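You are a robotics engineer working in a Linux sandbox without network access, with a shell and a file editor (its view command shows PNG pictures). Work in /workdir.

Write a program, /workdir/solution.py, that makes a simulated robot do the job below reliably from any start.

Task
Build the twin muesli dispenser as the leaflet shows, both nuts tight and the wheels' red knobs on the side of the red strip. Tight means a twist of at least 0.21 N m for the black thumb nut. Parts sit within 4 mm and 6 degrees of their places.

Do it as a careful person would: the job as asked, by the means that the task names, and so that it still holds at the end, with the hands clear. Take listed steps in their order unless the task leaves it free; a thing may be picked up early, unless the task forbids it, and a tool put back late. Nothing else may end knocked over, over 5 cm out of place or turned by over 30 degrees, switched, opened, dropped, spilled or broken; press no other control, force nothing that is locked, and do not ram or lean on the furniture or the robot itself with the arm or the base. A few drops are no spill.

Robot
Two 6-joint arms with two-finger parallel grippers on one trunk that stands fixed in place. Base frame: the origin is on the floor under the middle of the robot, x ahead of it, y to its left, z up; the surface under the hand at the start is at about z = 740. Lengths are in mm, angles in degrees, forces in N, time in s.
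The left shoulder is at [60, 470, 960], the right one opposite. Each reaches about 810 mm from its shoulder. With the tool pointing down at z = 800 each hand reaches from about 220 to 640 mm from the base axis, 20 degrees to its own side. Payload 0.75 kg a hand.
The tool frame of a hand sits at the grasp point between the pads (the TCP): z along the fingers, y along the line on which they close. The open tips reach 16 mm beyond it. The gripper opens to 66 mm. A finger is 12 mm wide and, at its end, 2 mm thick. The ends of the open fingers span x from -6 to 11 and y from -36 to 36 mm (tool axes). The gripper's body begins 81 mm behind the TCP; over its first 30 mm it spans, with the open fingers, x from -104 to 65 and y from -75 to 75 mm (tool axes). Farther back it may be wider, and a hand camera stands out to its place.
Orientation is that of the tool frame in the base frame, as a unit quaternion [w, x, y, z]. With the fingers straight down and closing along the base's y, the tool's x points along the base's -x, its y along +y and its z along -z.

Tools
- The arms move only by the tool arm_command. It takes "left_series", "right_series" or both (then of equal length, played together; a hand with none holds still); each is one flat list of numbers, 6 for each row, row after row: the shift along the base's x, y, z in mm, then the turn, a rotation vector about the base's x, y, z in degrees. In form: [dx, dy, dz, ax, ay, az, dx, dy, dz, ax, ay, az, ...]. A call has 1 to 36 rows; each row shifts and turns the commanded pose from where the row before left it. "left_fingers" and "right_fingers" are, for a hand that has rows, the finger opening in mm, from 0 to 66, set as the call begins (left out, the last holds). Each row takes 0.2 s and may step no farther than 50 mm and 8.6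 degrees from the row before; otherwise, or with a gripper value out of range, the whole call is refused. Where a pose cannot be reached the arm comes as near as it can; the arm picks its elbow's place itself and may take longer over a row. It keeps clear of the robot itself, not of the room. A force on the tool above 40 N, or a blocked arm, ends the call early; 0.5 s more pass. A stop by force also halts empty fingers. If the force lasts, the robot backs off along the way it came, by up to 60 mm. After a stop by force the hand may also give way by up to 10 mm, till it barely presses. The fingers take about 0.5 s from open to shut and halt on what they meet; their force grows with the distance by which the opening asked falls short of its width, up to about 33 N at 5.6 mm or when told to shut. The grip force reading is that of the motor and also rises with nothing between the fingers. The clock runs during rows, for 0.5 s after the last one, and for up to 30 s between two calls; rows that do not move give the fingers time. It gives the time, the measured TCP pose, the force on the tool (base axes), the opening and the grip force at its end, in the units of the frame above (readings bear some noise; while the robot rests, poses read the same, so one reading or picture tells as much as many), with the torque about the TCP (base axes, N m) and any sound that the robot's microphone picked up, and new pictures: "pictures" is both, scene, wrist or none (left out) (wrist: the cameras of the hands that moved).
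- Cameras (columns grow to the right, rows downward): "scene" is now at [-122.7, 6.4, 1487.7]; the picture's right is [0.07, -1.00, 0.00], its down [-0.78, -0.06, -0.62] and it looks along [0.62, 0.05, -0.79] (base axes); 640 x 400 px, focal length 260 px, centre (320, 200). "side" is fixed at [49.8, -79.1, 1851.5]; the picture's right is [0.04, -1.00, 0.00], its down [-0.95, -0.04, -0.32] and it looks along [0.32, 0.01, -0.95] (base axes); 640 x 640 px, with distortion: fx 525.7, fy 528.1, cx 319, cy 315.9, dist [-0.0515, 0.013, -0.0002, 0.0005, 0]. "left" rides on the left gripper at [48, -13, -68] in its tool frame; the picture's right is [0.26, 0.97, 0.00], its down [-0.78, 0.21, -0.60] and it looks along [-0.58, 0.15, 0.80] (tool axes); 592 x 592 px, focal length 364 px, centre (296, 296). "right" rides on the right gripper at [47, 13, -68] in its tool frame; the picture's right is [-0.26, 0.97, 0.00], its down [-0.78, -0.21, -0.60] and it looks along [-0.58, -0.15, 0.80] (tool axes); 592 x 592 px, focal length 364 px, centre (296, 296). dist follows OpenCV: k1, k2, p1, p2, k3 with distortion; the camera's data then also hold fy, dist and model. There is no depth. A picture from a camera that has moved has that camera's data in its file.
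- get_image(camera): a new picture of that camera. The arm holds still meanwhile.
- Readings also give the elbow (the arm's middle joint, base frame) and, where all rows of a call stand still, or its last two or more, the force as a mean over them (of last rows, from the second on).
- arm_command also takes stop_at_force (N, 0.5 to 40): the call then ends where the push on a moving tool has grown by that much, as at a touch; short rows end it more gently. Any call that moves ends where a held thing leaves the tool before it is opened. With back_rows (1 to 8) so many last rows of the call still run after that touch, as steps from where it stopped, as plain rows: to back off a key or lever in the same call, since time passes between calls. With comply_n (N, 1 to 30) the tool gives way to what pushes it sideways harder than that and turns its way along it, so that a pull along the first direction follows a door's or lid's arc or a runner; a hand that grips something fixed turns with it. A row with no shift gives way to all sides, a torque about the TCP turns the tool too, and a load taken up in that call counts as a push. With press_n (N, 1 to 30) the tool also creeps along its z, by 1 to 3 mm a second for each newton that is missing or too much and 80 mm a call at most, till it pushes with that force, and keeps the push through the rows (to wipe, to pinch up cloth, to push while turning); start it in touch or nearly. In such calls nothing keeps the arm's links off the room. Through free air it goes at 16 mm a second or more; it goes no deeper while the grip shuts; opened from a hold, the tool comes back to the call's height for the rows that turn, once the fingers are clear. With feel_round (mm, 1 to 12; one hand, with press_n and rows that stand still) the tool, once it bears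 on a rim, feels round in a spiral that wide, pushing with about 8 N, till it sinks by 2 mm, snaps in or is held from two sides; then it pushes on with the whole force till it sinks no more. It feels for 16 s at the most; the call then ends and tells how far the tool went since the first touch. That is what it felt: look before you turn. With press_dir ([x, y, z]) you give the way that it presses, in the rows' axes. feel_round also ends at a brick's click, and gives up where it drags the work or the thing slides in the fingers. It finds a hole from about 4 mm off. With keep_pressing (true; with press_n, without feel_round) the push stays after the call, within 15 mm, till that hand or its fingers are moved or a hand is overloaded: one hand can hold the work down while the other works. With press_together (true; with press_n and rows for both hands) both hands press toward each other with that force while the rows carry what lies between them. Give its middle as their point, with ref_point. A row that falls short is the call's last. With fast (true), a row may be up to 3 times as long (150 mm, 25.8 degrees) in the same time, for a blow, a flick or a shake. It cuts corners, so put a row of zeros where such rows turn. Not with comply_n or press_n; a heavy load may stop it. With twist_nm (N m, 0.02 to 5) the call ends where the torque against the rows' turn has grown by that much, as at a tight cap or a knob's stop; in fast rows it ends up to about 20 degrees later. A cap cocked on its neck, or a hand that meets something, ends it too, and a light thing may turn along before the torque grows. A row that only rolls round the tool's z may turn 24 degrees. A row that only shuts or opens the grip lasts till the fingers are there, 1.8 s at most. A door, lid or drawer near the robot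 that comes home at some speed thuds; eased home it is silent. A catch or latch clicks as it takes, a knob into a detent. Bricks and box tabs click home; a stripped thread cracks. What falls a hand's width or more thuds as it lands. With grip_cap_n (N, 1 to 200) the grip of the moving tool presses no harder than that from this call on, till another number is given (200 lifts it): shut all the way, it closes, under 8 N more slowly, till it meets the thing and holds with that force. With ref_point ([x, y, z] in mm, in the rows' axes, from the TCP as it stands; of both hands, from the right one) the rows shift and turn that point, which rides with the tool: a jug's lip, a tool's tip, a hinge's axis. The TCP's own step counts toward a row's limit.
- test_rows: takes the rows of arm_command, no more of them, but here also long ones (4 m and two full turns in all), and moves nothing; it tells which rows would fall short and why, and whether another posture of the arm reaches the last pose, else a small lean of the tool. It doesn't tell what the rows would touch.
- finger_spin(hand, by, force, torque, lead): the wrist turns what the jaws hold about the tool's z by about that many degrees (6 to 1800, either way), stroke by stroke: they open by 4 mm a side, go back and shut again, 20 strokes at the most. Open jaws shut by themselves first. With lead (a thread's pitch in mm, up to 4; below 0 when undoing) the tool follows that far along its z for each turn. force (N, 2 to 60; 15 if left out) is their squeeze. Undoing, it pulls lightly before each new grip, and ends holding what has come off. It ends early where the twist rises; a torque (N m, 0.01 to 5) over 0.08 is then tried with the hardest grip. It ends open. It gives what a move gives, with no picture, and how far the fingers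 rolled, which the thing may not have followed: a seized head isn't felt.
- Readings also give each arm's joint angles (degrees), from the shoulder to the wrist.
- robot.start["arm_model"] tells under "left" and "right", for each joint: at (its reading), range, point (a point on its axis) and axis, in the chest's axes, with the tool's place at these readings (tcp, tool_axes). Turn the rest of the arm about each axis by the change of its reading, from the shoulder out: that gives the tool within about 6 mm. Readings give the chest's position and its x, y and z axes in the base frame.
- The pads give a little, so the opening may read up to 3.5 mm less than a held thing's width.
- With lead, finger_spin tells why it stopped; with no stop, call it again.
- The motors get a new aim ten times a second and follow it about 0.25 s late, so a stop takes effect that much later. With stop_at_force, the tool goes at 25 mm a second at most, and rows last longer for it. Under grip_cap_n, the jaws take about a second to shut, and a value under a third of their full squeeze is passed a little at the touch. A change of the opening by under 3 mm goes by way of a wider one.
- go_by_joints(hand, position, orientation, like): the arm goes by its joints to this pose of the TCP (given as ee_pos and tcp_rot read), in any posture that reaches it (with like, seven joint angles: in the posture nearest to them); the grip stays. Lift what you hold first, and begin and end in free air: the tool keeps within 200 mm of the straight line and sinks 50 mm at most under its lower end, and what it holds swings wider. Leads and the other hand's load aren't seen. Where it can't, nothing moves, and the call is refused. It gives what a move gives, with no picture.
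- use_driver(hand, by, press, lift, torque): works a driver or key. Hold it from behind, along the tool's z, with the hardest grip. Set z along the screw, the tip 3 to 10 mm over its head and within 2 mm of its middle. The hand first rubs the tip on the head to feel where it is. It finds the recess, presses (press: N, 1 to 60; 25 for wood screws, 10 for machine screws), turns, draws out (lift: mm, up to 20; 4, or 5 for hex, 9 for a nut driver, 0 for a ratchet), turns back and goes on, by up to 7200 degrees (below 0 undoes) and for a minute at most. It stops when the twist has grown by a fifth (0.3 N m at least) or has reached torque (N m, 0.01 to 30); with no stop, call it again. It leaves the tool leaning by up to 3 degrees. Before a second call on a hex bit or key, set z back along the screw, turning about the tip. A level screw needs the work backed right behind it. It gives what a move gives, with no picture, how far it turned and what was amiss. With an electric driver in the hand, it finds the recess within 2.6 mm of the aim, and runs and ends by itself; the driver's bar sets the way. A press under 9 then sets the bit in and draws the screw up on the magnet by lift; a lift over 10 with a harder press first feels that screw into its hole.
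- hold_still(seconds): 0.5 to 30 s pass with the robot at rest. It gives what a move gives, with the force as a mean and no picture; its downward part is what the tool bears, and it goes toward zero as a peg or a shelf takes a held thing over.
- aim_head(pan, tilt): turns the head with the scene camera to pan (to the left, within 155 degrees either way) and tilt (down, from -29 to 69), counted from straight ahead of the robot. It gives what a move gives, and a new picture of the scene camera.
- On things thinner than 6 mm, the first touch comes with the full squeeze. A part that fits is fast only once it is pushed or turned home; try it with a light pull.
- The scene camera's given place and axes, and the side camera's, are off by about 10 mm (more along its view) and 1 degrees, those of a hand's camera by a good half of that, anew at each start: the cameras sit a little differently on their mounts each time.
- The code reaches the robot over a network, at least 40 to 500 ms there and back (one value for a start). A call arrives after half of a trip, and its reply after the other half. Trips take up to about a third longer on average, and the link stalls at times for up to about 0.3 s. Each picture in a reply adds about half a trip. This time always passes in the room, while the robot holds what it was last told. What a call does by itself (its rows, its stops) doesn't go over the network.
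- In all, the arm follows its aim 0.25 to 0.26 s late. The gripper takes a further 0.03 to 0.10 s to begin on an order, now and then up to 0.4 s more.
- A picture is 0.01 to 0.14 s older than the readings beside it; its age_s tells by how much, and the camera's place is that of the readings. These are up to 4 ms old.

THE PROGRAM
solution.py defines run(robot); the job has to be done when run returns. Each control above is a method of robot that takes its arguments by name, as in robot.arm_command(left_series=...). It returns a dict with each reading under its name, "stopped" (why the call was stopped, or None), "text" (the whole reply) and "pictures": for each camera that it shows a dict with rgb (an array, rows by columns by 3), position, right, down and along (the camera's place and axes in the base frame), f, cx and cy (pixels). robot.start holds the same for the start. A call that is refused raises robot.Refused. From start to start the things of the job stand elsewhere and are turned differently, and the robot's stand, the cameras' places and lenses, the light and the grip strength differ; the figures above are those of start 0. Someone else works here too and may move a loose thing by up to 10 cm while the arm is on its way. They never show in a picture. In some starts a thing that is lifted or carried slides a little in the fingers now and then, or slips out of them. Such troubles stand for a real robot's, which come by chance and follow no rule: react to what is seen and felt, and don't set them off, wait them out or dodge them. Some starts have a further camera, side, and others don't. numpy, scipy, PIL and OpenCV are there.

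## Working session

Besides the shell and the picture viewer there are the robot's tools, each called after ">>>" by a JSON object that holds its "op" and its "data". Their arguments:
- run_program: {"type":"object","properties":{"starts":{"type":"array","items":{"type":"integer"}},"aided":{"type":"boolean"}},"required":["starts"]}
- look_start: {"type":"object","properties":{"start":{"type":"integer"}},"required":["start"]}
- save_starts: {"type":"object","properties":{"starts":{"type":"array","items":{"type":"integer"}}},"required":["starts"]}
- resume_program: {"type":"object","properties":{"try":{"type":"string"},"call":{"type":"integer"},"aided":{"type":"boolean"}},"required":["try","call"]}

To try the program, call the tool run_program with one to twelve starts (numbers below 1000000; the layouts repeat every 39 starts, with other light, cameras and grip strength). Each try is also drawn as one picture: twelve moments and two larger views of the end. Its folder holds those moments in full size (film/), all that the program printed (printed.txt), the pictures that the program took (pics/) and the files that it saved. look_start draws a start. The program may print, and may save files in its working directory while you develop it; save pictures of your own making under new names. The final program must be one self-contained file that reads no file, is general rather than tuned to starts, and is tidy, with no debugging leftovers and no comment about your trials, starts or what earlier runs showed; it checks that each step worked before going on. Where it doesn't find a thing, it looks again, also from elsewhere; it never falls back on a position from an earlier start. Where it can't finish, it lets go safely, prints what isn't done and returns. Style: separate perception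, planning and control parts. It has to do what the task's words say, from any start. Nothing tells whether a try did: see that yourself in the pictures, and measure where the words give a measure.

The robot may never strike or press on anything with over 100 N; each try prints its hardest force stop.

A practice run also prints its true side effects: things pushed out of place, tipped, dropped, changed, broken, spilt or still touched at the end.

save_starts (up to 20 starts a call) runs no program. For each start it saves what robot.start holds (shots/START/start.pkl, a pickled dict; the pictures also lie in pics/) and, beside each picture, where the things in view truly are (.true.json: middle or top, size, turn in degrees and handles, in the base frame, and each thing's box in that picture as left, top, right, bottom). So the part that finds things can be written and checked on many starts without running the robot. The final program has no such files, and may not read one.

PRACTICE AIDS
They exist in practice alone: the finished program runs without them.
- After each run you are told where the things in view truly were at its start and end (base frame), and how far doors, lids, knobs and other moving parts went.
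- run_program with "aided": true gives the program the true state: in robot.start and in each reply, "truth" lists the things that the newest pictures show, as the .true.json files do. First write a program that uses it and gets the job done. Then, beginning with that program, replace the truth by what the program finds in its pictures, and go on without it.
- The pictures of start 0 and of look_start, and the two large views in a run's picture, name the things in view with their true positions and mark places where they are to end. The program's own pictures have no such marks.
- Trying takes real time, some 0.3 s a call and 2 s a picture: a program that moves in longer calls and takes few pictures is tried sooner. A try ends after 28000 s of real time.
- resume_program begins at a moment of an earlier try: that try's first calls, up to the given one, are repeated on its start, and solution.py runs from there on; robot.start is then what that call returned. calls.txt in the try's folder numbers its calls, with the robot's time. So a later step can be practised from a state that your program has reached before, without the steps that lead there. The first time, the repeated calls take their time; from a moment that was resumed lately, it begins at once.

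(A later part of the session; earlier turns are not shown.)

>>> {"op": "run_program", "data": {"starts": [0,1,10,5,11,25,4,7,8,16,20,23], "aided": true}}

```text
start 0: the program ran to its end; ended at 1616 s after 423 calls; force stops 0; side effects: none; picture: runs/014_start0/film.png
truly, at the start (base frame, mm): dispenser base middle [411.0, -42.0, 801.0], turned -87.0 degrees; wooden yoke middle [271.0, -24.0, 745.0], turned -89.0 degrees; portion cup middle [283.0, 258.0, 761.0], turned -58.0 degrees; black pillar middle [576.0, -55.0, 780.0], turned 95.0 degrees; wheel chamber middle [370.0, 222.0, 777.0], turned -176.0 degrees; paddle wheel middle [560.0, 228.0, 758.0], turned 3.0 degrees; clear hopper middle [583.0, 366.0, 794.0], turned 18.0 degrees; hopper lid middle [302.0, 436.0, 756.0], turned -79.0 degrees; portion cup middle [305.0, -274.0, 761.0], turned -65.0 degrees; black pillar middle [461.0, -259.0, 780.0], turned 14.0 degrees; wheel chamber middle [541.0, -140.0, 777.0], turned -73.0 degrees; paddle wheel middle [333.0, -361.0, 758.0], turned -107.0 degrees; clear hopper middle [362.0, -461.0, 794.0], turned -92.0 degrees; hopper lid middle [495.0, -345.0, 756.0], turned -170.0 degrees; black thumb nut middle [568.0, 86.0, 748.0], turned 131.0 degrees; black thumb nut middle [591.0, -353.0, 748.0], turned 163.0 degrees
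truly, at the end (base frame, mm): dispenser base middle [411.0, -42.0, 801.0], turned -87.0 degrees; wooden yoke middle [412.0, -42.0, 839.0], turned -87.0 degrees; portion cup middle [409.0, 7.0, 775.0], turned -144.0 degrees; black pillar middle [404.0, 93.0, 794.0], turned 113.0 degrees; wheel chamber middle [410.0, 9.0, 869.0], turned -87.0 degrees; paddle wheel middle [399.0, 8.0, 872.0], turned -87.0 degrees; clear hopper middle [410.0, 9.0, 952.0], turned 3.0 degrees; hopper lid middle [410.0, 8.0, 1014.0], turned -16.0 degrees; portion cup middle [414.0, -92.0, 775.0], turned -51.0 degrees; black pillar middle [419.0, -177.0, 794.0], turned 21.0 degrees; wheel chamber middle [415.0, -91.0, 869.0], turned -87.0 degrees; paddle wheel middle [406.0, -91.0, 872.0], turned -87.0 degrees; clear hopper middle [416.0, -90.0, 952.0], turned -87.0 degrees; hopper lid middle [416.0, -90.0, 1014.0], turned -147.0 degrees; black thumb nut middle [404.0, 93.0, 852.0], turned 105.0 degrees; black thumb nut middle [419.0, -177.0, 852.0], turned 158.0 degrees
[184] twists 0.11 0.33 0.38 0.36
[286] twists 0.29 0.28 0.36 0.36
[315] Setback: the wheel is not where it was.
[423] The dispenser is built.
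calls 423 sim 1616 real 2849 cpu 336

start 1: the program ran to its end; ended at 1661 s after 450 calls; force stops 0; side effects: none; picture: runs/014_start1/film.png
truly, at the start (base frame, mm): dispenser base middle [468.0, -55.0, 801.0], turned -90.0 degrees; wooden yoke middle [337.0, 34.0, 745.0], turned -97.0 degrees; portion cup middle [580.0, 47.0, 761.0], turned 100.0 degrees; black pillar middle [595.0, 245.0, 780.0], turned -70.0 degrees; wheel chamber middle [349.0, 428.0, 777.0], turned -84.0 degrees; paddle wheel middle [353.0, 297.0, 758.0], turned 167.0 degrees; clear hopper middle [651.0, 348.0, 794.0], turned 60.0 degrees; hopper lid middle [462.0, 201.0, 756.0], turned -5.0 degrees; portion cup middle [399.0, -265.0, 761.0], turned 88.0 degrees; black pillar middle [603.0, -556.0, 780.0], turned 151.0 degrees; wheel chamber middle [509.0, -271.0, 777.0], turned 132.0 degrees; paddle wheel middle [317.0, -372.0, 758.0], turned -62.0 degrees; clear hopper middle [570.0, -449.0, 794.0], turned 28.0 degrees; hopper lid middle [405.0, -548.0, 756.0], turned -168.0 degrees; black thumb nut middle [558.0, 161.0, 748.0], turned -171.0 degrees; black thumb nut middle [600.0, -93.0, 748.0], turned -57.0 degrees
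truly, at the end (base frame, mm): dispenser base middle [463.0, -54.0, 801.0], turned -88.0 degrees; wooden yoke middle [464.0, -53.0, 839.0], turned -88.0 degrees; portion cup middle [463.0, -5.0, 775.0], turned 132.0 degrees; black pillar middle [460.0, 81.0, 794.0], turned -88.0 degrees; wheel chamber middle [463.0, -4.0, 869.0], turned -88.0 degrees; paddle wheel middle [454.0, -5.0, 872.0], turned -88.0 degrees; clear hopper middle [463.0, -4.0, 952.0], turned 2.0 degrees; hopper lid middle [463.0, -5.0, 1014.0], turned 56.0 degrees; portion cup middle [467.0, -103.0, 775.0], turned 159.0 degrees; black pillar middle [468.0, -189.0, 794.0], turned -173.0 degrees; wheel chamber middle [466.0, -103.0, 869.0], turned 92.0 degrees; paddle wheel middle [455.0, -102.0, 872.0], turned -88.0 degrees; clear hopper middle [467.0, -102.0, 952.0], turned 92.0 degrees; hopper lid middle [467.0, -102.0, 1014.0], turned -47.0 degrees; black thumb nut middle [460.0, 81.0, 852.0], turned 124.0 degrees; black thumb nut middle [468.0, -189.0, 852.0], turned -104.0 degrees
[183] twists 0.29 0.36 0.32 0.34
[280] twists 0.31 0.30 0.37 0.43
[365] Setback: the hopper is not where it was.
[426] Setback: the lid is not seen in the hand.
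[450] The dispenser is built.
calls 450 sim 1661 real 3052 cpu 403

start 10: the program ran to its end; ended at 1547 s after 401 calls; force stops 0; side effects: none; picture: runs/014_start10/film.png
truly, at the start (base frame, mm): dispenser base middle [519.0, -77.0, 801.0], turned 120.0 degrees; wooden yoke middle [348.0, -70.0, 745.0], turned -90.0 degrees; portion cup middle [499.0, 146.0, 761.0], turned -144.0 degrees; black pillar middle [285.0, 71.0, 780.0], turned 85.0 degrees; wheel chamber middle [592.0, 150.0, 777.0], turned -2.0 degrees; paddle wheel middle [396.0, 161.0, 758.0], turned 55.0 degrees; clear hopper middle [650.0, 371.0, 794.0], turned 169.0 degrees; hopper lid middle [439.0, 332.0, 756.0], turned -88.0 degrees; portion cup middle [433.0, -299.0, 761.0], turned -81.0 degrees; black pillar middle [516.0, -277.0, 780.0], turned -92.0 degrees; wheel chamber middle [527.0, -361.0, 777.0], turned 46.0 degrees; paddle wheel middle [572.0, -492.0, 758.0], turned -123.0 degrees; clear hopper middle [703.0, -369.0, 794.0], turned -139.0 degrees; hopper lid middle [323.0, -466.0, 756.0], turned -77.0 degrees; black thumb nut middle [301.0, 209.0, 748.0], turned 133.0 degrees; black thumb nut middle [327.0, -337.0, 748.0], turned -149.0 degrees
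truly, at the end (base frame, mm): dispenser base middle [518.0, -77.0, 801.0], turned 120.0 degrees; wooden yoke middle [518.0, -77.0, 839.0], turned -60.0 degrees; portion cup middle [493.0, -35.0, 775.0], turned 146.0 degrees; black pillar middle [450.0, 39.0, 794.0], turned 95.0 degrees; wheel chamber middle [493.0, -34.0, 869.0], turned -60.0 degrees; paddle wheel middle [502.0, -30.0, 872.0], turned 120.0 degrees; clear hopper middle [493.0, -35.0, 952.0], turned 120.0 degrees; hopper lid middle [494.0, -35.0, 1014.0], turned 132.0 degrees; portion cup middle [543.0, -121.0, 775.0], turned -111.0 degrees; black pillar middle [585.0, -195.0, 794.0], turned -62.0 degrees; wheel chamber middle [542.0, -121.0, 869.0], turned 120.0 degrees; paddle wheel middle [551.0, -115.0, 872.0], turned 120.0 degrees; clear hopper middle [541.0, -120.0, 952.0], turned -150.0 degrees; hopper lid middle [541.0, -120.0, 1014.0], turned -134.0 degrees; black thumb nut middle [450.0, 39.0, 852.0], turned -12.0 degrees; black thumb nut middle [584.0, -195.0, 852.0], turned -49.0 degrees
[203] twists 0.28 0.34 0.34 0.37
[293] twists 0.29 0.34 0.33 0.37
[401] The dispenser is built.
calls 401 sim 1547 real 2868 cpu 350

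start 5: the program ran to its end; ended at 1630 s after 450 calls; force stops 0; side effects: none; picture: runs/014_start5/film.png
truly, at the start (base frame, mm): dispenser base middle [497.0, 57.0, 801.0], turned -91.0 degrees; wooden yoke middle [336.0, 103.0, 745.0], turned -92.0 degrees; portion cup middle [639.0, 133.0, 761.0], turned 55.0 degrees; black pillar middle [642.0, 279.0, 780.0], turned -85.0 degrees; wheel chamber middle [648.0, 345.0, 777.0], turned 114.0 degrees; paddle wheel middle [341.0, 335.0, 758.0], turned 97.0 degrees; clear hopper middle [575.0, 505.0, 794.0], turned 140.0 degrees; hopper lid middle [402.0, 483.0, 756.0], turned -66.0 degrees; portion cup middle [496.0, -237.0, 761.0], turned -63.0 degrees; black pillar middle [317.0, -209.0, 780.0], turned 1.0 degrees; wheel chamber middle [621.0, -74.0, 777.0], turned 177.0 degrees; paddle wheel middle [591.0, -301.0, 758.0], turned -3.0 degrees; clear hopper middle [718.0, -316.0, 794.0], turned -44.0 degrees; hopper lid middle [543.0, -458.0, 756.0], turned 37.0 degrees; black thumb nut middle [480.0, 318.0, 748.0], turned -37.0 degrees; black thumb nut middle [424.0, -466.0, 748.0], turned -95.0 degrees
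truly, at the end (base frame, mm): dispenser base middle [497.0, 57.0, 801.0], turned -91.0 degrees; wooden yoke middle [498.0, 56.0, 839.0], turned -91.0 degrees; portion cup middle [499.0, 106.0, 775.0], turned 83.0 degrees; black pillar middle [500.0, 192.0, 794.0], turned -55.0 degrees; wheel chamber middle [500.0, 106.0, 869.0], turned 89.0 degrees; paddle wheel middle [490.0, 105.0, 872.0], turned -91.0 degrees; clear hopper middle [499.0, 106.0, 952.0], turned 89.0 degrees; hopper lid middle [499.0, 106.0, 1014.0], turned -35.0 degrees; portion cup middle [497.0, 8.0, 775.0], turned -65.0 degrees; black pillar middle [495.0, -77.0, 794.0], turned -22.0 degrees; wheel chamber middle [497.0, 7.0, 869.0], turned 89.0 degrees; paddle wheel middle [488.0, 8.0, 872.0], turned -91.0 degrees; clear hopper middle [498.0, 8.0, 952.0], turned -1.0 degrees; hopper lid middle [498.0, 8.0, 1014.0], turned 6.0 degrees; black thumb nut middle [500.0, 192.0, 852.0], turned -68.0 degrees; black thumb nut middle [495.0, -78.0, 852.0], turned 84.0 degrees
[191] twists 0.31 0.31 0.33 0.37
[289] twists 0.25 0.30 0.40 0.39
[450] The dispenser is built.
calls 450 sim 1630 real 3055 cpu 379

start 11: the program ran to its end; ended at 549 s after 122 calls; force stops 0; side effects: muesli cup1 is still touched; picture: runs/014_start11/film.png
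truly, at the start (base frame, mm): dispenser base middle [563.0, 50.0, 801.0], turned 92.0 degrees; wooden yoke middle [326.0, 39.0, 745.0], turned -87.0 degrees; portion cup middle [585.0, 256.0, 761.0], turned 93.0 degrees; black pillar middle [462.0, 179.0, 780.0], turned -22.0 degrees; wheel chamber middle [445.0, 443.0, 777.0], turned 101.0 degrees; paddle wheel middle [389.0, 324.0, 758.0], turned 70.0 degrees; clear hopper middle [541.0, 510.0, 794.0], turned -6.0 degrees; hopper lid middle [320.0, 504.0, 756.0], turned 99.0 degrees; portion cup middle [540.0, -167.0, 761.0], turned -87.0 degrees; black pillar middle [344.0, -266.0, 780.0], turned -110.0 degrees; wheel chamber middle [441.0, -229.0, 777.0], turned 98.0 degrees; paddle wheel middle [344.0, -196.0, 758.0], turned 98.0 degrees; clear hopper middle [656.0, -324.0, 794.0], turned -157.0 degrees; hopper lid middle [708.0, -158.0, 756.0], turned -114.0 degrees; black thumb nut middle [474.0, 271.0, 748.0], turned -31.0 degrees; black thumb nut middle [529.0, -277.0, 748.0], turned -155.0 degrees
truly, at the end (base frame, mm): dispenser base middle [564.0, 50.0, 801.0], turned 92.0 degrees; wooden yoke middle [326.0, 39.0, 745.0], turned -87.0 degrees; portion cup middle [585.0, 256.0, 761.0], turned 93.0 degrees; black pillar middle [462.0, 179.0, 780.0], turned -22.0 degrees; wheel chamber middle [445.0, 443.0, 777.0], turned 101.0 degrees; paddle wheel middle [389.0, 324.0, 758.0], turned 70.0 degrees; clear hopper middle [541.0, 510.0, 794.0], turned -6.0 degrees; hopper lid middle [320.0, 504.0, 756.0], turned 99.0 degrees; portion cup middle [570.0, 5.0, 779.0], turned -73.0 degrees; black pillar middle [344.0, -266.0, 780.0], turned -110.0 degrees; wheel chamber middle [441.0, -229.0, 777.0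], turned 98.0 degrees; paddle wheel middle [344.0, -196.0, 758.0], turned 98.0 degrees; clear hopper middle [656.0, -324.0, 794.0], turned -157.0 degrees; hopper lid middle [708.0, -158.0, 756.0], turned -114.0 degrees; black thumb nut middle [474.0, 271.0, 748.0], turned -31.0 degrees; black thumb nut middle [529.0, -277.0, 748.0], turned -155.0 degrees
[56] Setback: the cup does not go in.
[122] Setback: there is no place to put the cup down.
[122] Not done: the cup at -50 mm along the base, the cup at +50 m...
calls 122 sim 549 real 1226 cpu 181

start 25: the program ran to its end; ended at 1589 s after 485 calls; force stops 0; side effects: none; picture: runs/014_start25/film.png
truly, at the start (base frame, mm): dispenser base middle [477.0, 114.0, 801.0], turned -94.0 degrees; wooden yoke middle [311.0, 141.0, 745.0], turned -97.0 degrees; portion cup middle [492.0, 343.0, 761.0], turned -64.0 degrees; black pillar middle [577.0, 105.0, 780.0], turned -73.0 degrees; wheel chamber middle [342.0, 511.0, 777.0], turned -112.0 degrees; paddle wheel middle [348.0, 369.0, 758.0], turned -96.0 degrees; clear hopper middle [651.0, 484.0, 794.0], turned -90.0 degrees; hopper lid middle [514.0, 509.0, 756.0], turned 138.0 degrees; portion cup middle [315.0, -145.0, 761.0], turned -110.0 degrees; black pillar middle [615.0, 55.0, 780.0], turned 30.0 degrees; wheel chamber middle [598.0, -60.0, 777.0], turned 84.0 degrees; paddle wheel middle [654.0, -157.0, 758.0], turned 108.0 degrees; clear hopper middle [531.0, -404.0, 794.0], turned -156.0 degrees; hopper lid middle [347.0, -360.0, 756.0], turned 42.0 degrees; black thumb nut middle [606.0, 241.0, 748.0], turned -102.0 degrees; black thumb nut middle [545.0, -172.0, 748.0], turned 21.0 degrees
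truly, at the end (base frame, mm): dispenser base middle [476.0, 113.0, 801.0], turned -94.0 degrees; wooden yoke middle [476.0, 113.0, 839.0], turned -94.0 degrees; portion cup middle [480.0, 162.0, 775.0], turned -97.0 degrees; black pillar middle [485.0, 247.0, 794.0], turned -46.0 degrees; wheel chamber middle [480.0, 162.0, 869.0], turned -94.0 degrees; paddle wheel middle [348.0, 369.0, 758.0], turned -96.0 degrees; clear hopper middle [651.0, 484.0, 794.0], turned -90.0 degrees; hopper lid middle [514.0, 509.0, 756.0], turned 138.0 degrees; portion cup middle [473.0, 62.0, 775.0], turned -53.0 degrees; black pillar middle [468.0, -22.0, 794.0], turned 27.0 degrees; wheel chamber middle [639.0, -26.0, 777.0], turned 84.0 degrees; paddle wheel middle [398.0, -107.0, 758.0], turned -151.0 degrees; clear hopper middle [531.0, -404.0, 794.0], turned -156.0 degrees; hopper lid middle [347.0, -360.0, 756.0], turned 42.0 degrees; black thumb nut middle [485.0, 248.0, 852.0], turned -126.0 degrees; black thumb nut middle [467.0, -22.0, 852.0], turned -47.0 degrees
[189] twists 0.30 0.34 0.34 0.35
[385] Setback: the nut does not get tight.
[447] twists -0.02 0.38 0.34 0.29
[471] Setback: the chamber is not where it was.
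[476] Setback: there is no way to take the chamber to its place.
[485] Not done: the chamber at +50 mm along the base, the wheel at...
calls 485 sim 1589 real 3149 cpu 417

start 4: the program ran to its end; ended at 1555 s after 455 calls; force stops 0; side effects: none; picture: runs/014_start4/film.png
truly, at the start (base frame, mm): dispenser base middle [436.0, 26.0, 801.0], turned -89.0 degrees; wooden yoke middle [285.0, -21.0, 745.0], turned 103.0 degrees; portion cup middle [581.0, 159.0, 761.0], turned -85.0 degrees; black pillar middle [542.0, -70.0, 780.0], turned 178.0 degrees; wheel chamber middle [560.0, 43.0, 777.0], turned 8.0 degrees; paddle wheel middle [313.0, 204.0, 758.0], turned -76.0 degrees; clear hopper middle [586.0, 324.0, 794.0], turned 116.0 degrees; hopper lid middle [457.0, 376.0, 756.0], turned 6.0 degrees; portion cup middle [401.0, -234.0, 761.0], turned -57.0 degrees; black pillar middle [576.0, -170.0, 780.0], turned 67.0 degrees; wheel chamber middle [544.0, -239.0, 777.0], turned -93.0 degrees; paddle wheel middle [297.0, -331.0, 758.0], turned 46.0 degrees; clear hopper middle [523.0, -419.0, 794.0], turned -10.0 degrees; hopper lid middle [360.0, -507.0, 756.0], turned -125.0 degrees; black thumb nut middle [475.0, 241.0, 748.0], turned 89.0 degrees; black thumb nut middle [466.0, -330.0, 748.0], turned 0.0 degrees
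truly, at the end (base frame, mm): dispenser base middle [436.0, 26.0, 801.0], turned -89.0 degrees; wooden yoke middle [437.0, 25.0, 839.0], turned 91.0 degrees; portion cup middle [436.0, 75.0, 775.0], turned -114.0 degrees; black pillar middle [433.0, 161.0, 794.0], turned -81.0 degrees; wheel chamber middle [436.0, 76.0, 869.0], turned 91.0 degrees; paddle wheel middle [428.0, 76.0, 872.0], turned -89.0 degrees; clear hopper middle [436.0, 76.0, 952.0], turned 91.0 degrees; hopper lid middle [436.0, 77.0, 1014.0], turned -73.0 degrees; portion cup middle [436.0, -25.0, 775.0], turned -34.0 degrees; black pillar middle [439.0, -109.0, 794.0], turned 64.0 degrees; wheel chamber middle [438.0, -24.0, 869.0], turned -89.0 degrees; paddle wheel middle [428.0, -25.0, 872.0], turned -89.0 degrees; clear hopper middle [437.0, -24.0, 952.0], turned -89.0 degrees; hopper lid middle [437.0, -23.0, 1014.0], turned -38.0 degrees; black thumb nut middle [434.0, 161.0, 852.0], turned 96.0 degrees; black thumb nut middle [439.0, -109.0, 852.0], turned -58.0 degrees
[23] Setback: the cup is not where it was.
[182] twists 0.31 0.30 0.36 0.40
[274] twists 0.28 0.33 0.37 0.34
[298] FORCED chamber 1 17
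[300] Setback: forced drop.
[343] FORCED wheel 17 36
[344] ['heard: thud']
[383] FORCED hopper 14 19
[432] FORCED lid 20 26
[433] ['heard: thud']
[455] The dispenser is built.
calls 455 sim 1555 real 2878 cpu 377

start 7: the program ran to its end; ended at 1230 s after 336 calls; force stops 0; side effects: none; picture: runs/014_start7/film.png
truly, at the start (base frame, mm): dispenser base middle [466.0, -33.0, 801.0], turned -84.0 degrees; wooden yoke middle [320.0, -135.0, 745.0], turned 86.0 degrees; portion cup middle [328.0, 99.0, 761.0], turned -149.0 degrees; black pillar middle [435.0, 329.0, 780.0], turned 91.0 degrees; wheel chamber middle [517.0, 437.0, 777.0], turned -62.0 degrees; paddle wheel middle [354.0, 240.0, 758.0], turned -98.0 degrees; clear hopper middle [654.0, 252.0, 794.0], turned -3.0 degrees; hopper lid middle [498.0, 206.0, 756.0], turned -179.0 degrees; portion cup middle [300.0, -426.0, 761.0], turned 175.0 degrees; black pillar middle [446.0, -254.0, 780.0], turned -90.0 degrees; wheel chamber middle [526.0, -260.0, 777.0], turned -125.0 degrees; paddle wheel middle [447.0, -349.0, 758.0], turned -90.0 degrees; clear hopper middle [608.0, -552.0, 794.0], turned 47.0 degrees; hopper lid middle [441.0, -526.0, 756.0], turned -64.0 degrees; black thumb nut middle [486.0, 319.0, 748.0], turned -68.0 degrees; black thumb nut middle [627.0, -132.0, 748.0], turned -65.0 degrees
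truly, at the end (base frame, mm): dispenser base middle [460.0, -35.0, 801.0], turned -86.0 degrees; wooden yoke middle [461.0, -34.0, 839.0], turned 94.0 degrees; portion cup middle [459.0, 14.0, 776.0], turned -95.0 degrees; black pillar middle [452.0, 100.0, 794.0], turned 65.0 degrees; wheel chamber middle [458.0, 16.0, 869.0], turned -87.0 degrees; paddle wheel middle [354.0, 240.0, 758.0], turned -98.0 degrees; clear hopper middle [654.0, 252.0, 794.0], turned -3.0 degrees; hopper lid middle [498.0, 206.0, 756.0], turned -179.0 degrees; portion cup middle [464.0, -85.0, 775.0], turned -31.0 degrees; black pillar middle [470.0, -169.0, 794.0], turned -84.0 degrees; wheel chamber middle [578.0, -210.0, 768.0], turned -133.0 degrees; paddle wheel middle [447.0, -349.0, 758.0], turned -90.0 degrees; clear hopper middle [608.0, -552.0, 794.0], turned 47.0 degrees; hopper lid middle [441.0, -526.0, 756.0], turned -64.0 degrees; black thumb nut middle [453.0, 100.0, 852.0], turned -112.0 degrees; black thumb nut middle [469.0, -170.0, 852.0], turned -97.0 degrees
[13] Setback: the cup is not where it was.
[195] twists 0.28 0.30 0.38 0.33
[285] twists 0.25 0.35 0.32 0.36
[319] FORCED chamber 8 14
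[321] Setback: forced drop.
[327] Setback: there is no way to take the chamber to its place.
[336] Not done: the chamber at +50 mm along the base, the wheel at...
calls 336 sim 1230 real 2208 cpu 263

start 8: the program ran to its end; ended at 1567 s after 432 calls; force stops 0; side effects: none; picture: runs/014_start8/film.png
truly, at the start (base frame, mm): dispenser base middle [486.0, -59.0, 801.0], turned -91.0 degrees; wooden yoke middle [327.0, -26.0, 745.0], turned -93.0 degrees; portion cup middle [464.0, 200.0, 761.0], turned 68.0 degrees; black pillar middle [471.0, 276.0, 780.0], turned -95.0 degrees; wheel chamber middle [618.0, 168.0, 777.0], turned -97.0 degrees; paddle wheel middle [328.0, 238.0, 758.0], turned -95.0 degrees; clear hopper middle [486.0, 393.0, 794.0], turned -32.0 degrees; hopper lid middle [354.0, 375.0, 756.0], turned -52.0 degrees; portion cup middle [367.0, -238.0, 761.0], turned 97.0 degrees; black pillar middle [541.0, -374.0, 780.0], turned -99.0 degrees; wheel chamber middle [461.0, -300.0, 777.0], turned -72.0 degrees; paddle wheel middle [419.0, -409.0, 758.0], turned -100.0 degrees; clear hopper middle [632.0, -393.0, 794.0], turned -75.0 degrees; hopper lid middle [401.0, -553.0, 756.0], turned 141.0 degrees; black thumb nut middle [674.0, 250.0, 748.0], turned -36.0 degrees; black thumb nut middle [599.0, -201.0, 748.0], turned 12.0 degrees
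truly, at the end (base frame, mm): dispenser base middle [485.0, -60.0, 801.0], turned -91.0 degrees; wooden yoke middle [485.0, -60.0, 839.0], turned -91.0 degrees; portion cup middle [488.0, -10.0, 775.0], turned -13.0 degrees; black pillar middle [488.0, 75.0, 794.0], turned -107.0 degrees; wheel chamber middle [487.0, -10.0, 869.0], turned -91.0 degrees; paddle wheel middle [479.0, -10.0, 872.0], turned -91.0 degrees; clear hopper middle [488.0, -9.0, 952.0], turned -1.0 degrees; hopper lid middle [354.0, 375.0, 756.0], turned -52.0 degrees; portion cup middle [486.0, -109.0, 775.0], turned 166.0 degrees; black pillar middle [483.0, -194.0, 794.0], turned -72.0 degrees; wheel chamber middle [485.0, -109.0, 869.0], turned -91.0 degrees; paddle wheel middle [477.0, -108.0, 872.0], turned 89.0 degrees; clear hopper middle [560.0, -404.0, 781.0], turned -107.0 degrees; hopper lid middle [401.0, -553.0, 756.0], turned 141.0 degrees; black thumb nut middle [488.0, 75.0, 852.0], turned -25.0 degrees; black thumb nut middle [483.0, -195.0, 852.0], turned 49.0 degrees
[115] Setback: the nut does not go in.
[227] twists 0.20 0.33 0.38 0.30
[312] twists 0.27 0.29 0.36 0.36
[363] FORCED wheel 4 16
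[365] Setback: forced drop.
[415] FORCED hopper 10 18
[423] Setback: there is no way to take the hopper to its place.
[432] Not done: the hopper at +50 mm along the base, the lid at -5...
calls 432 sim 1567 real 2928 cpu 364

start 16: the program ran to its end; ended at 1409 s after 393 calls; force stops 0; side effects: none; picture: runs/014_start16/film.png
truly, at the start (base frame, mm): dispenser base middle [459.0, -32.0, 801.0], turned -90.0 degrees; wooden yoke middle [321.0, 37.0, 745.0], turned -83.0 degrees; portion cup middle [554.0, 359.0, 761.0], turned -45.0 degrees; black pillar middle [599.0, -127.0, 780.0], turned -89.0 degrees; wheel chamber middle [594.0, 159.0, 777.0], turned 28.0 degrees; paddle wheel middle [371.0, 289.0, 758.0], turned -67.0 degrees; clear hopper middle [488.0, 221.0, 794.0], turned -163.0 degrees; hopper lid middle [374.0, 469.0, 756.0], turned 174.0 degrees; portion cup middle [296.0, -205.0, 761.0], turned -85.0 degrees; black pillar middle [537.0, -330.0, 780.0], turned -116.0 degrees; wheel chamber middle [591.0, -201.0, 777.0], turned -37.0 degrees; paddle wheel middle [435.0, -270.0, 758.0], turned 178.0 degrees; clear hopper middle [622.0, -439.0, 794.0], turned 149.0 degrees; hopper lid middle [416.0, -480.0, 756.0], turned -24.0 degrees; black thumb nut middle [360.0, 375.0, 748.0], turned 176.0 degrees; black thumb nut middle [303.0, -483.0, 748.0], turned 105.0 degrees
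truly, at the end (base frame, mm): dispenser base middle [458.0, -32.0, 801.0], turned -90.0 degrees; wooden yoke middle [459.0, -32.0, 839.0], turned -90.0 degrees; portion cup middle [459.0, 16.0, 775.0], turned -36.0 degrees; black pillar middle [459.0, 103.0, 794.0], turned -90.0 degrees; wheel chamber middle [458.0, 18.0, 869.0], turned 90.0 degrees; paddle wheel middle [447.0, 18.0, 872.0], turned -90.0 degrees; clear hopper middle [459.0, 17.0, 952.0], turned 180.0 degrees; hopper lid middle [374.0, 469.0, 756.0], turned 174.0 degrees; portion cup middle [458.0, -82.0, 775.0], turned -15.0 degrees; black pillar middle [458.0, -167.0, 794.0], turned -96.0 degrees; wheel chamber middle [459.0, -81.0, 869.0], turned -90.0 degrees; paddle wheel middle [450.0, -80.0, 872.0], turned -90.0 degrees; clear hopper middle [624.0, -212.0, 781.0], turned -113.0 degrees; hopper lid middle [416.0, -480.0, 756.0], turned -24.0 degrees; black thumb nut middle [459.0, 102.0, 852.0], turned 128.0 degrees; black thumb nut middle [458.0, -168.0, 852.0], turned 110.0 degrees
[14] Setback: the cup is not where it was.
[178] twists 0.30 0.35 0.34 0.39
[266] twists 0.26 0.31 0.34 0.39
[330] FORCED wheel 6 22
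[332] Setback: forced drop.
[374] FORCED hopper 12 19
[382] Setback: there is no way to take the hopper to its place.
[387] Setback: the hopper is not where it was.
[392] Setback: there is no way to take the hopper to its place.
[393] Not done: the hopper at +50 mm along the base, the lid at -5...
calls 393 sim 1408 real 2617 cpu 357

start 20: the program ran to its end; ended at 1287 s after 383 calls; force stops 0; side effects: none; picture: runs/014_start20/film.png
truly, at the start (base frame, mm): dispenser base middle [470.0, 25.0, 801.0], turned -90.0 degrees; wooden yoke middle [315.0, 14.0, 745.0], turned -88.0 degrees; portion cup middle [328.0, 264.0, 761.0], turned 157.0 degrees; black pillar middle [337.0, 349.0, 780.0], turned -71.0 degrees; wheel chamber middle [589.0, 131.0, 777.0], turned 89.0 degrees; paddle wheel middle [476.0, 260.0, 758.0], turned -77.0 degrees; clear hopper middle [609.0, 364.0, 794.0], turned -22.0 degrees; hopper lid middle [507.0, 490.0, 756.0], turned 76.0 degrees; portion cup middle [333.0, -185.0, 761.0], turned -90.0 degrees; black pillar middle [580.0, -115.0, 780.0], turned 49.0 degrees; wheel chamber middle [476.0, -270.0, 777.0], turned 142.0 degrees; paddle wheel middle [343.0, -262.0, 758.0], turned 99.0 degrees; clear hopper middle [501.0, -417.0, 794.0], turned -172.0 degrees; hopper lid middle [355.0, -376.0, 756.0], turned -167.0 degrees; black thumb nut middle [379.0, 445.0, 748.0], turned 15.0 degrees; black thumb nut middle [400.0, -180.0, 748.0], turned 162.0 degrees
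truly, at the end (base frame, mm): dispenser base middle [468.0, 25.0, 801.0], turned -90.0 degrees; wooden yoke middle [468.0, 25.0, 839.0], turned -90.0 degrees; portion cup middle [470.0, 74.0, 775.0], turned 77.0 degrees; black pillar middle [470.0, 160.0, 794.0], turned -98.0 degrees; wheel chamber middle [469.0, 75.0, 869.0], turned 90.0 degrees; paddle wheel middle [458.0, 74.0, 872.0], turned -90.0 degrees; clear hopper middle [760.0, 188.0, 780.0], turned 127.0 degrees; hopper lid middle [507.0, 490.0, 756.0], turned 76.0 degrees; portion cup middle [470.0, -25.0, 775.0], turned -131.0 degrees; black pillar middle [468.0, -110.0, 794.0], turned 52.0 degrees; wheel chamber middle [469.0, -25.0, 869.0], turned 90.0 degrees; paddle wheel middle [461.0, -25.0, 872.0], turned -90.0 degrees; clear hopper middle [501.0, -417.0, 794.0], turned -172.0 degrees; hopper lid middle [355.0, -376.0, 756.0], turned -167.0 degrees; black thumb nut middle [470.0, 160.0, 852.0], turned -63.0 degrees; black thumb nut middle [468.0, -110.0, 852.0], turned 137.0 degrees
[43] Setback: the left arm was stopped (stopped in row 8 (left hand): the held thing left the tool; the commanded p
[199] twists 0.32 0.32 0.28 0.42
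[285] twists 0.23 0.29 0.35 0.37
[366] FORCED hopper 9 19
[367] ['heard: thud']
[368] Setback: forced drop.
[374] Setback: there is no way to take the hopper to its place.
[383] Not done: the hopper at -50 mm along the base, the hopper at...
calls 383 sim 1287 real 2426 cpu 300

start 23: the program ran to its end; ended at 1851 s after 512 calls; force stops 0; side effects: none; picture: runs/014_start23/film.png
truly, at the start (base frame, mm): dispenser base middle [421.0, -72.0, 801.0], turned -83.0 degrees; wooden yoke middle [282.0, 26.0, 745.0], turned -96.0 degrees; portion cup middle [332.0, 232.0, 761.0], turned -18.0 degrees; black pillar middle [495.0, 150.0, 780.0], turned -130.0 degrees; wheel chamber middle [516.0, 236.0, 777.0], turned -135.0 degrees; paddle wheel middle [373.0, 315.0, 758.0], turned -108.0 degrees; clear hopper middle [537.0, 352.0, 794.0], turned -73.0 degrees; hopper lid middle [291.0, 470.0, 756.0], turned 14.0 degrees; portion cup middle [366.0, -292.0, 761.0], turned 81.0 degrees; black pillar middle [542.0, -157.0, 780.0], turned 58.0 degrees; wheel chamber middle [454.0, -538.0, 777.0], turned 125.0 degrees; paddle wheel middle [300.0, -396.0, 758.0], turned 156.0 degrees; clear hopper middle [640.0, -316.0, 794.0], turned 49.0 degrees; hopper lid middle [485.0, -310.0, 756.0], turned -8.0 degrees; black thumb nut middle [397.0, 409.0, 748.0], turned 133.0 degrees; black thumb nut middle [411.0, -411.0, 748.0], turned -127.0 degrees
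truly, at the end (base frame, mm): dispenser base middle [419.0, -72.0, 801.0], turned -83.0 degrees; wooden yoke middle [419.0, -72.0, 839.0], turned -83.0 degrees; portion cup middle [414.0, -23.0, 775.0], turned 50.0 degrees; black pillar middle [403.0, 62.0, 794.0], turned -142.0 degrees; wheel chamber middle [414.0, -22.0, 869.0], turned 98.0 degrees; paddle wheel middle [406.0, -24.0, 872.0], turned -82.0 degrees; clear hopper middle [414.0, -22.0, 952.0], turned -172.0 degrees; hopper lid middle [219.0, 304.0, 758.0], turned -123.0 degrees; portion cup middle [426.0, -121.0, 775.0], turned 89.0 degrees; black pillar middle [435.0, -207.0, 794.0], turned 61.0 degrees; wheel chamber middle [425.0, -122.0, 869.0], turned 97.0 degrees; paddle wheel middle [417.0, -124.0, 872.0], turned -84.0 degrees; clear hopper middle [425.0, -123.0, 952.0], turned 96.0 degrees; hopper lid middle [485.0, -310.0, 756.0], turned -8.0 degrees; black thumb nut middle [403.0, 62.0, 852.0], turned -106.0 degrees; black thumb nut middle [435.0, -206.0, 852.0], turned -119.0 degrees
[218] twists 0.30 0.27 0.33 0.40
[307] twists 0.18 0.31 0.35 0.34
[381] FORCED hopper 3 20
[383] Setback: forced drop.
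[453] FORCED lid 22 27
[454] ['heard: thud']
[467] Setback: the lid is not where it was.
[512] Not done: the lid at -50 mm along the base, the lid at +50 m...
calls 512 sim 1852 real 3426 cpu 475
```

```bash
cd /workdir; ls; ls runs | tail -30; wc -l src/*.py dev/*.py
```

```text
dev
ex
pics
runs
shots
solution.py
src
src_009
start0
tmp
010_start4
011_start4
012_start0
012_start1
012_start10
012_start18
012_start2
012_start22
012_start3
012_start6
013_start0
013_start1
013_start10
013_start18
013_start2
013_start22
013_start3
013_start6
014_start0
014_start1
014_start10
014_start11
014_start16
014_start20
014_start23
014_start25
014_start4
014_start5
014_start7
014_start8
    23 src/00_head.py
    98 src/10_geometry.py
   142 src/20_shape.py
   168 src/25_parts.py
    37 src/27_kinds.py
   267 src/30_edges.py
   168 src/32_survey.py
    65 src/35_linkage.py
   185 src/40_belief.py
   220 src/45_world.py
   153 src/50_grips.py
   326 src/55_planner.py
   194 src/60_arm.py
   190 src/65_skills.py
   230 src/70_job.py
     2 dev/build.py
    60 dev/bundle.py
    64 dev/calib.py
    42 dev/errm.py
    25 dev/fing.py
    47 dev/fing2.py
    18 dev/force.py
    29 dev/fric.py
   152 dev/hooks.py
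     2 dev/keys.py
  2466 dev/lib.py
     7 dev/mk_leaf.py
    67 dev/parts_param.py
    26 dev/t_col.py
    59 dev/t_ekf.py
    10 dev/t_leaf.py
    72 dev/t_mock.py
    49 dev/t_plan.py
    22 dev/t_scene.py
    25 dev/t_survey.py
    27 dev/t_why.py
    12 dev/t_world.py
    19 dev/util.py
    36 dev/x_servo.py
  5804 total
```

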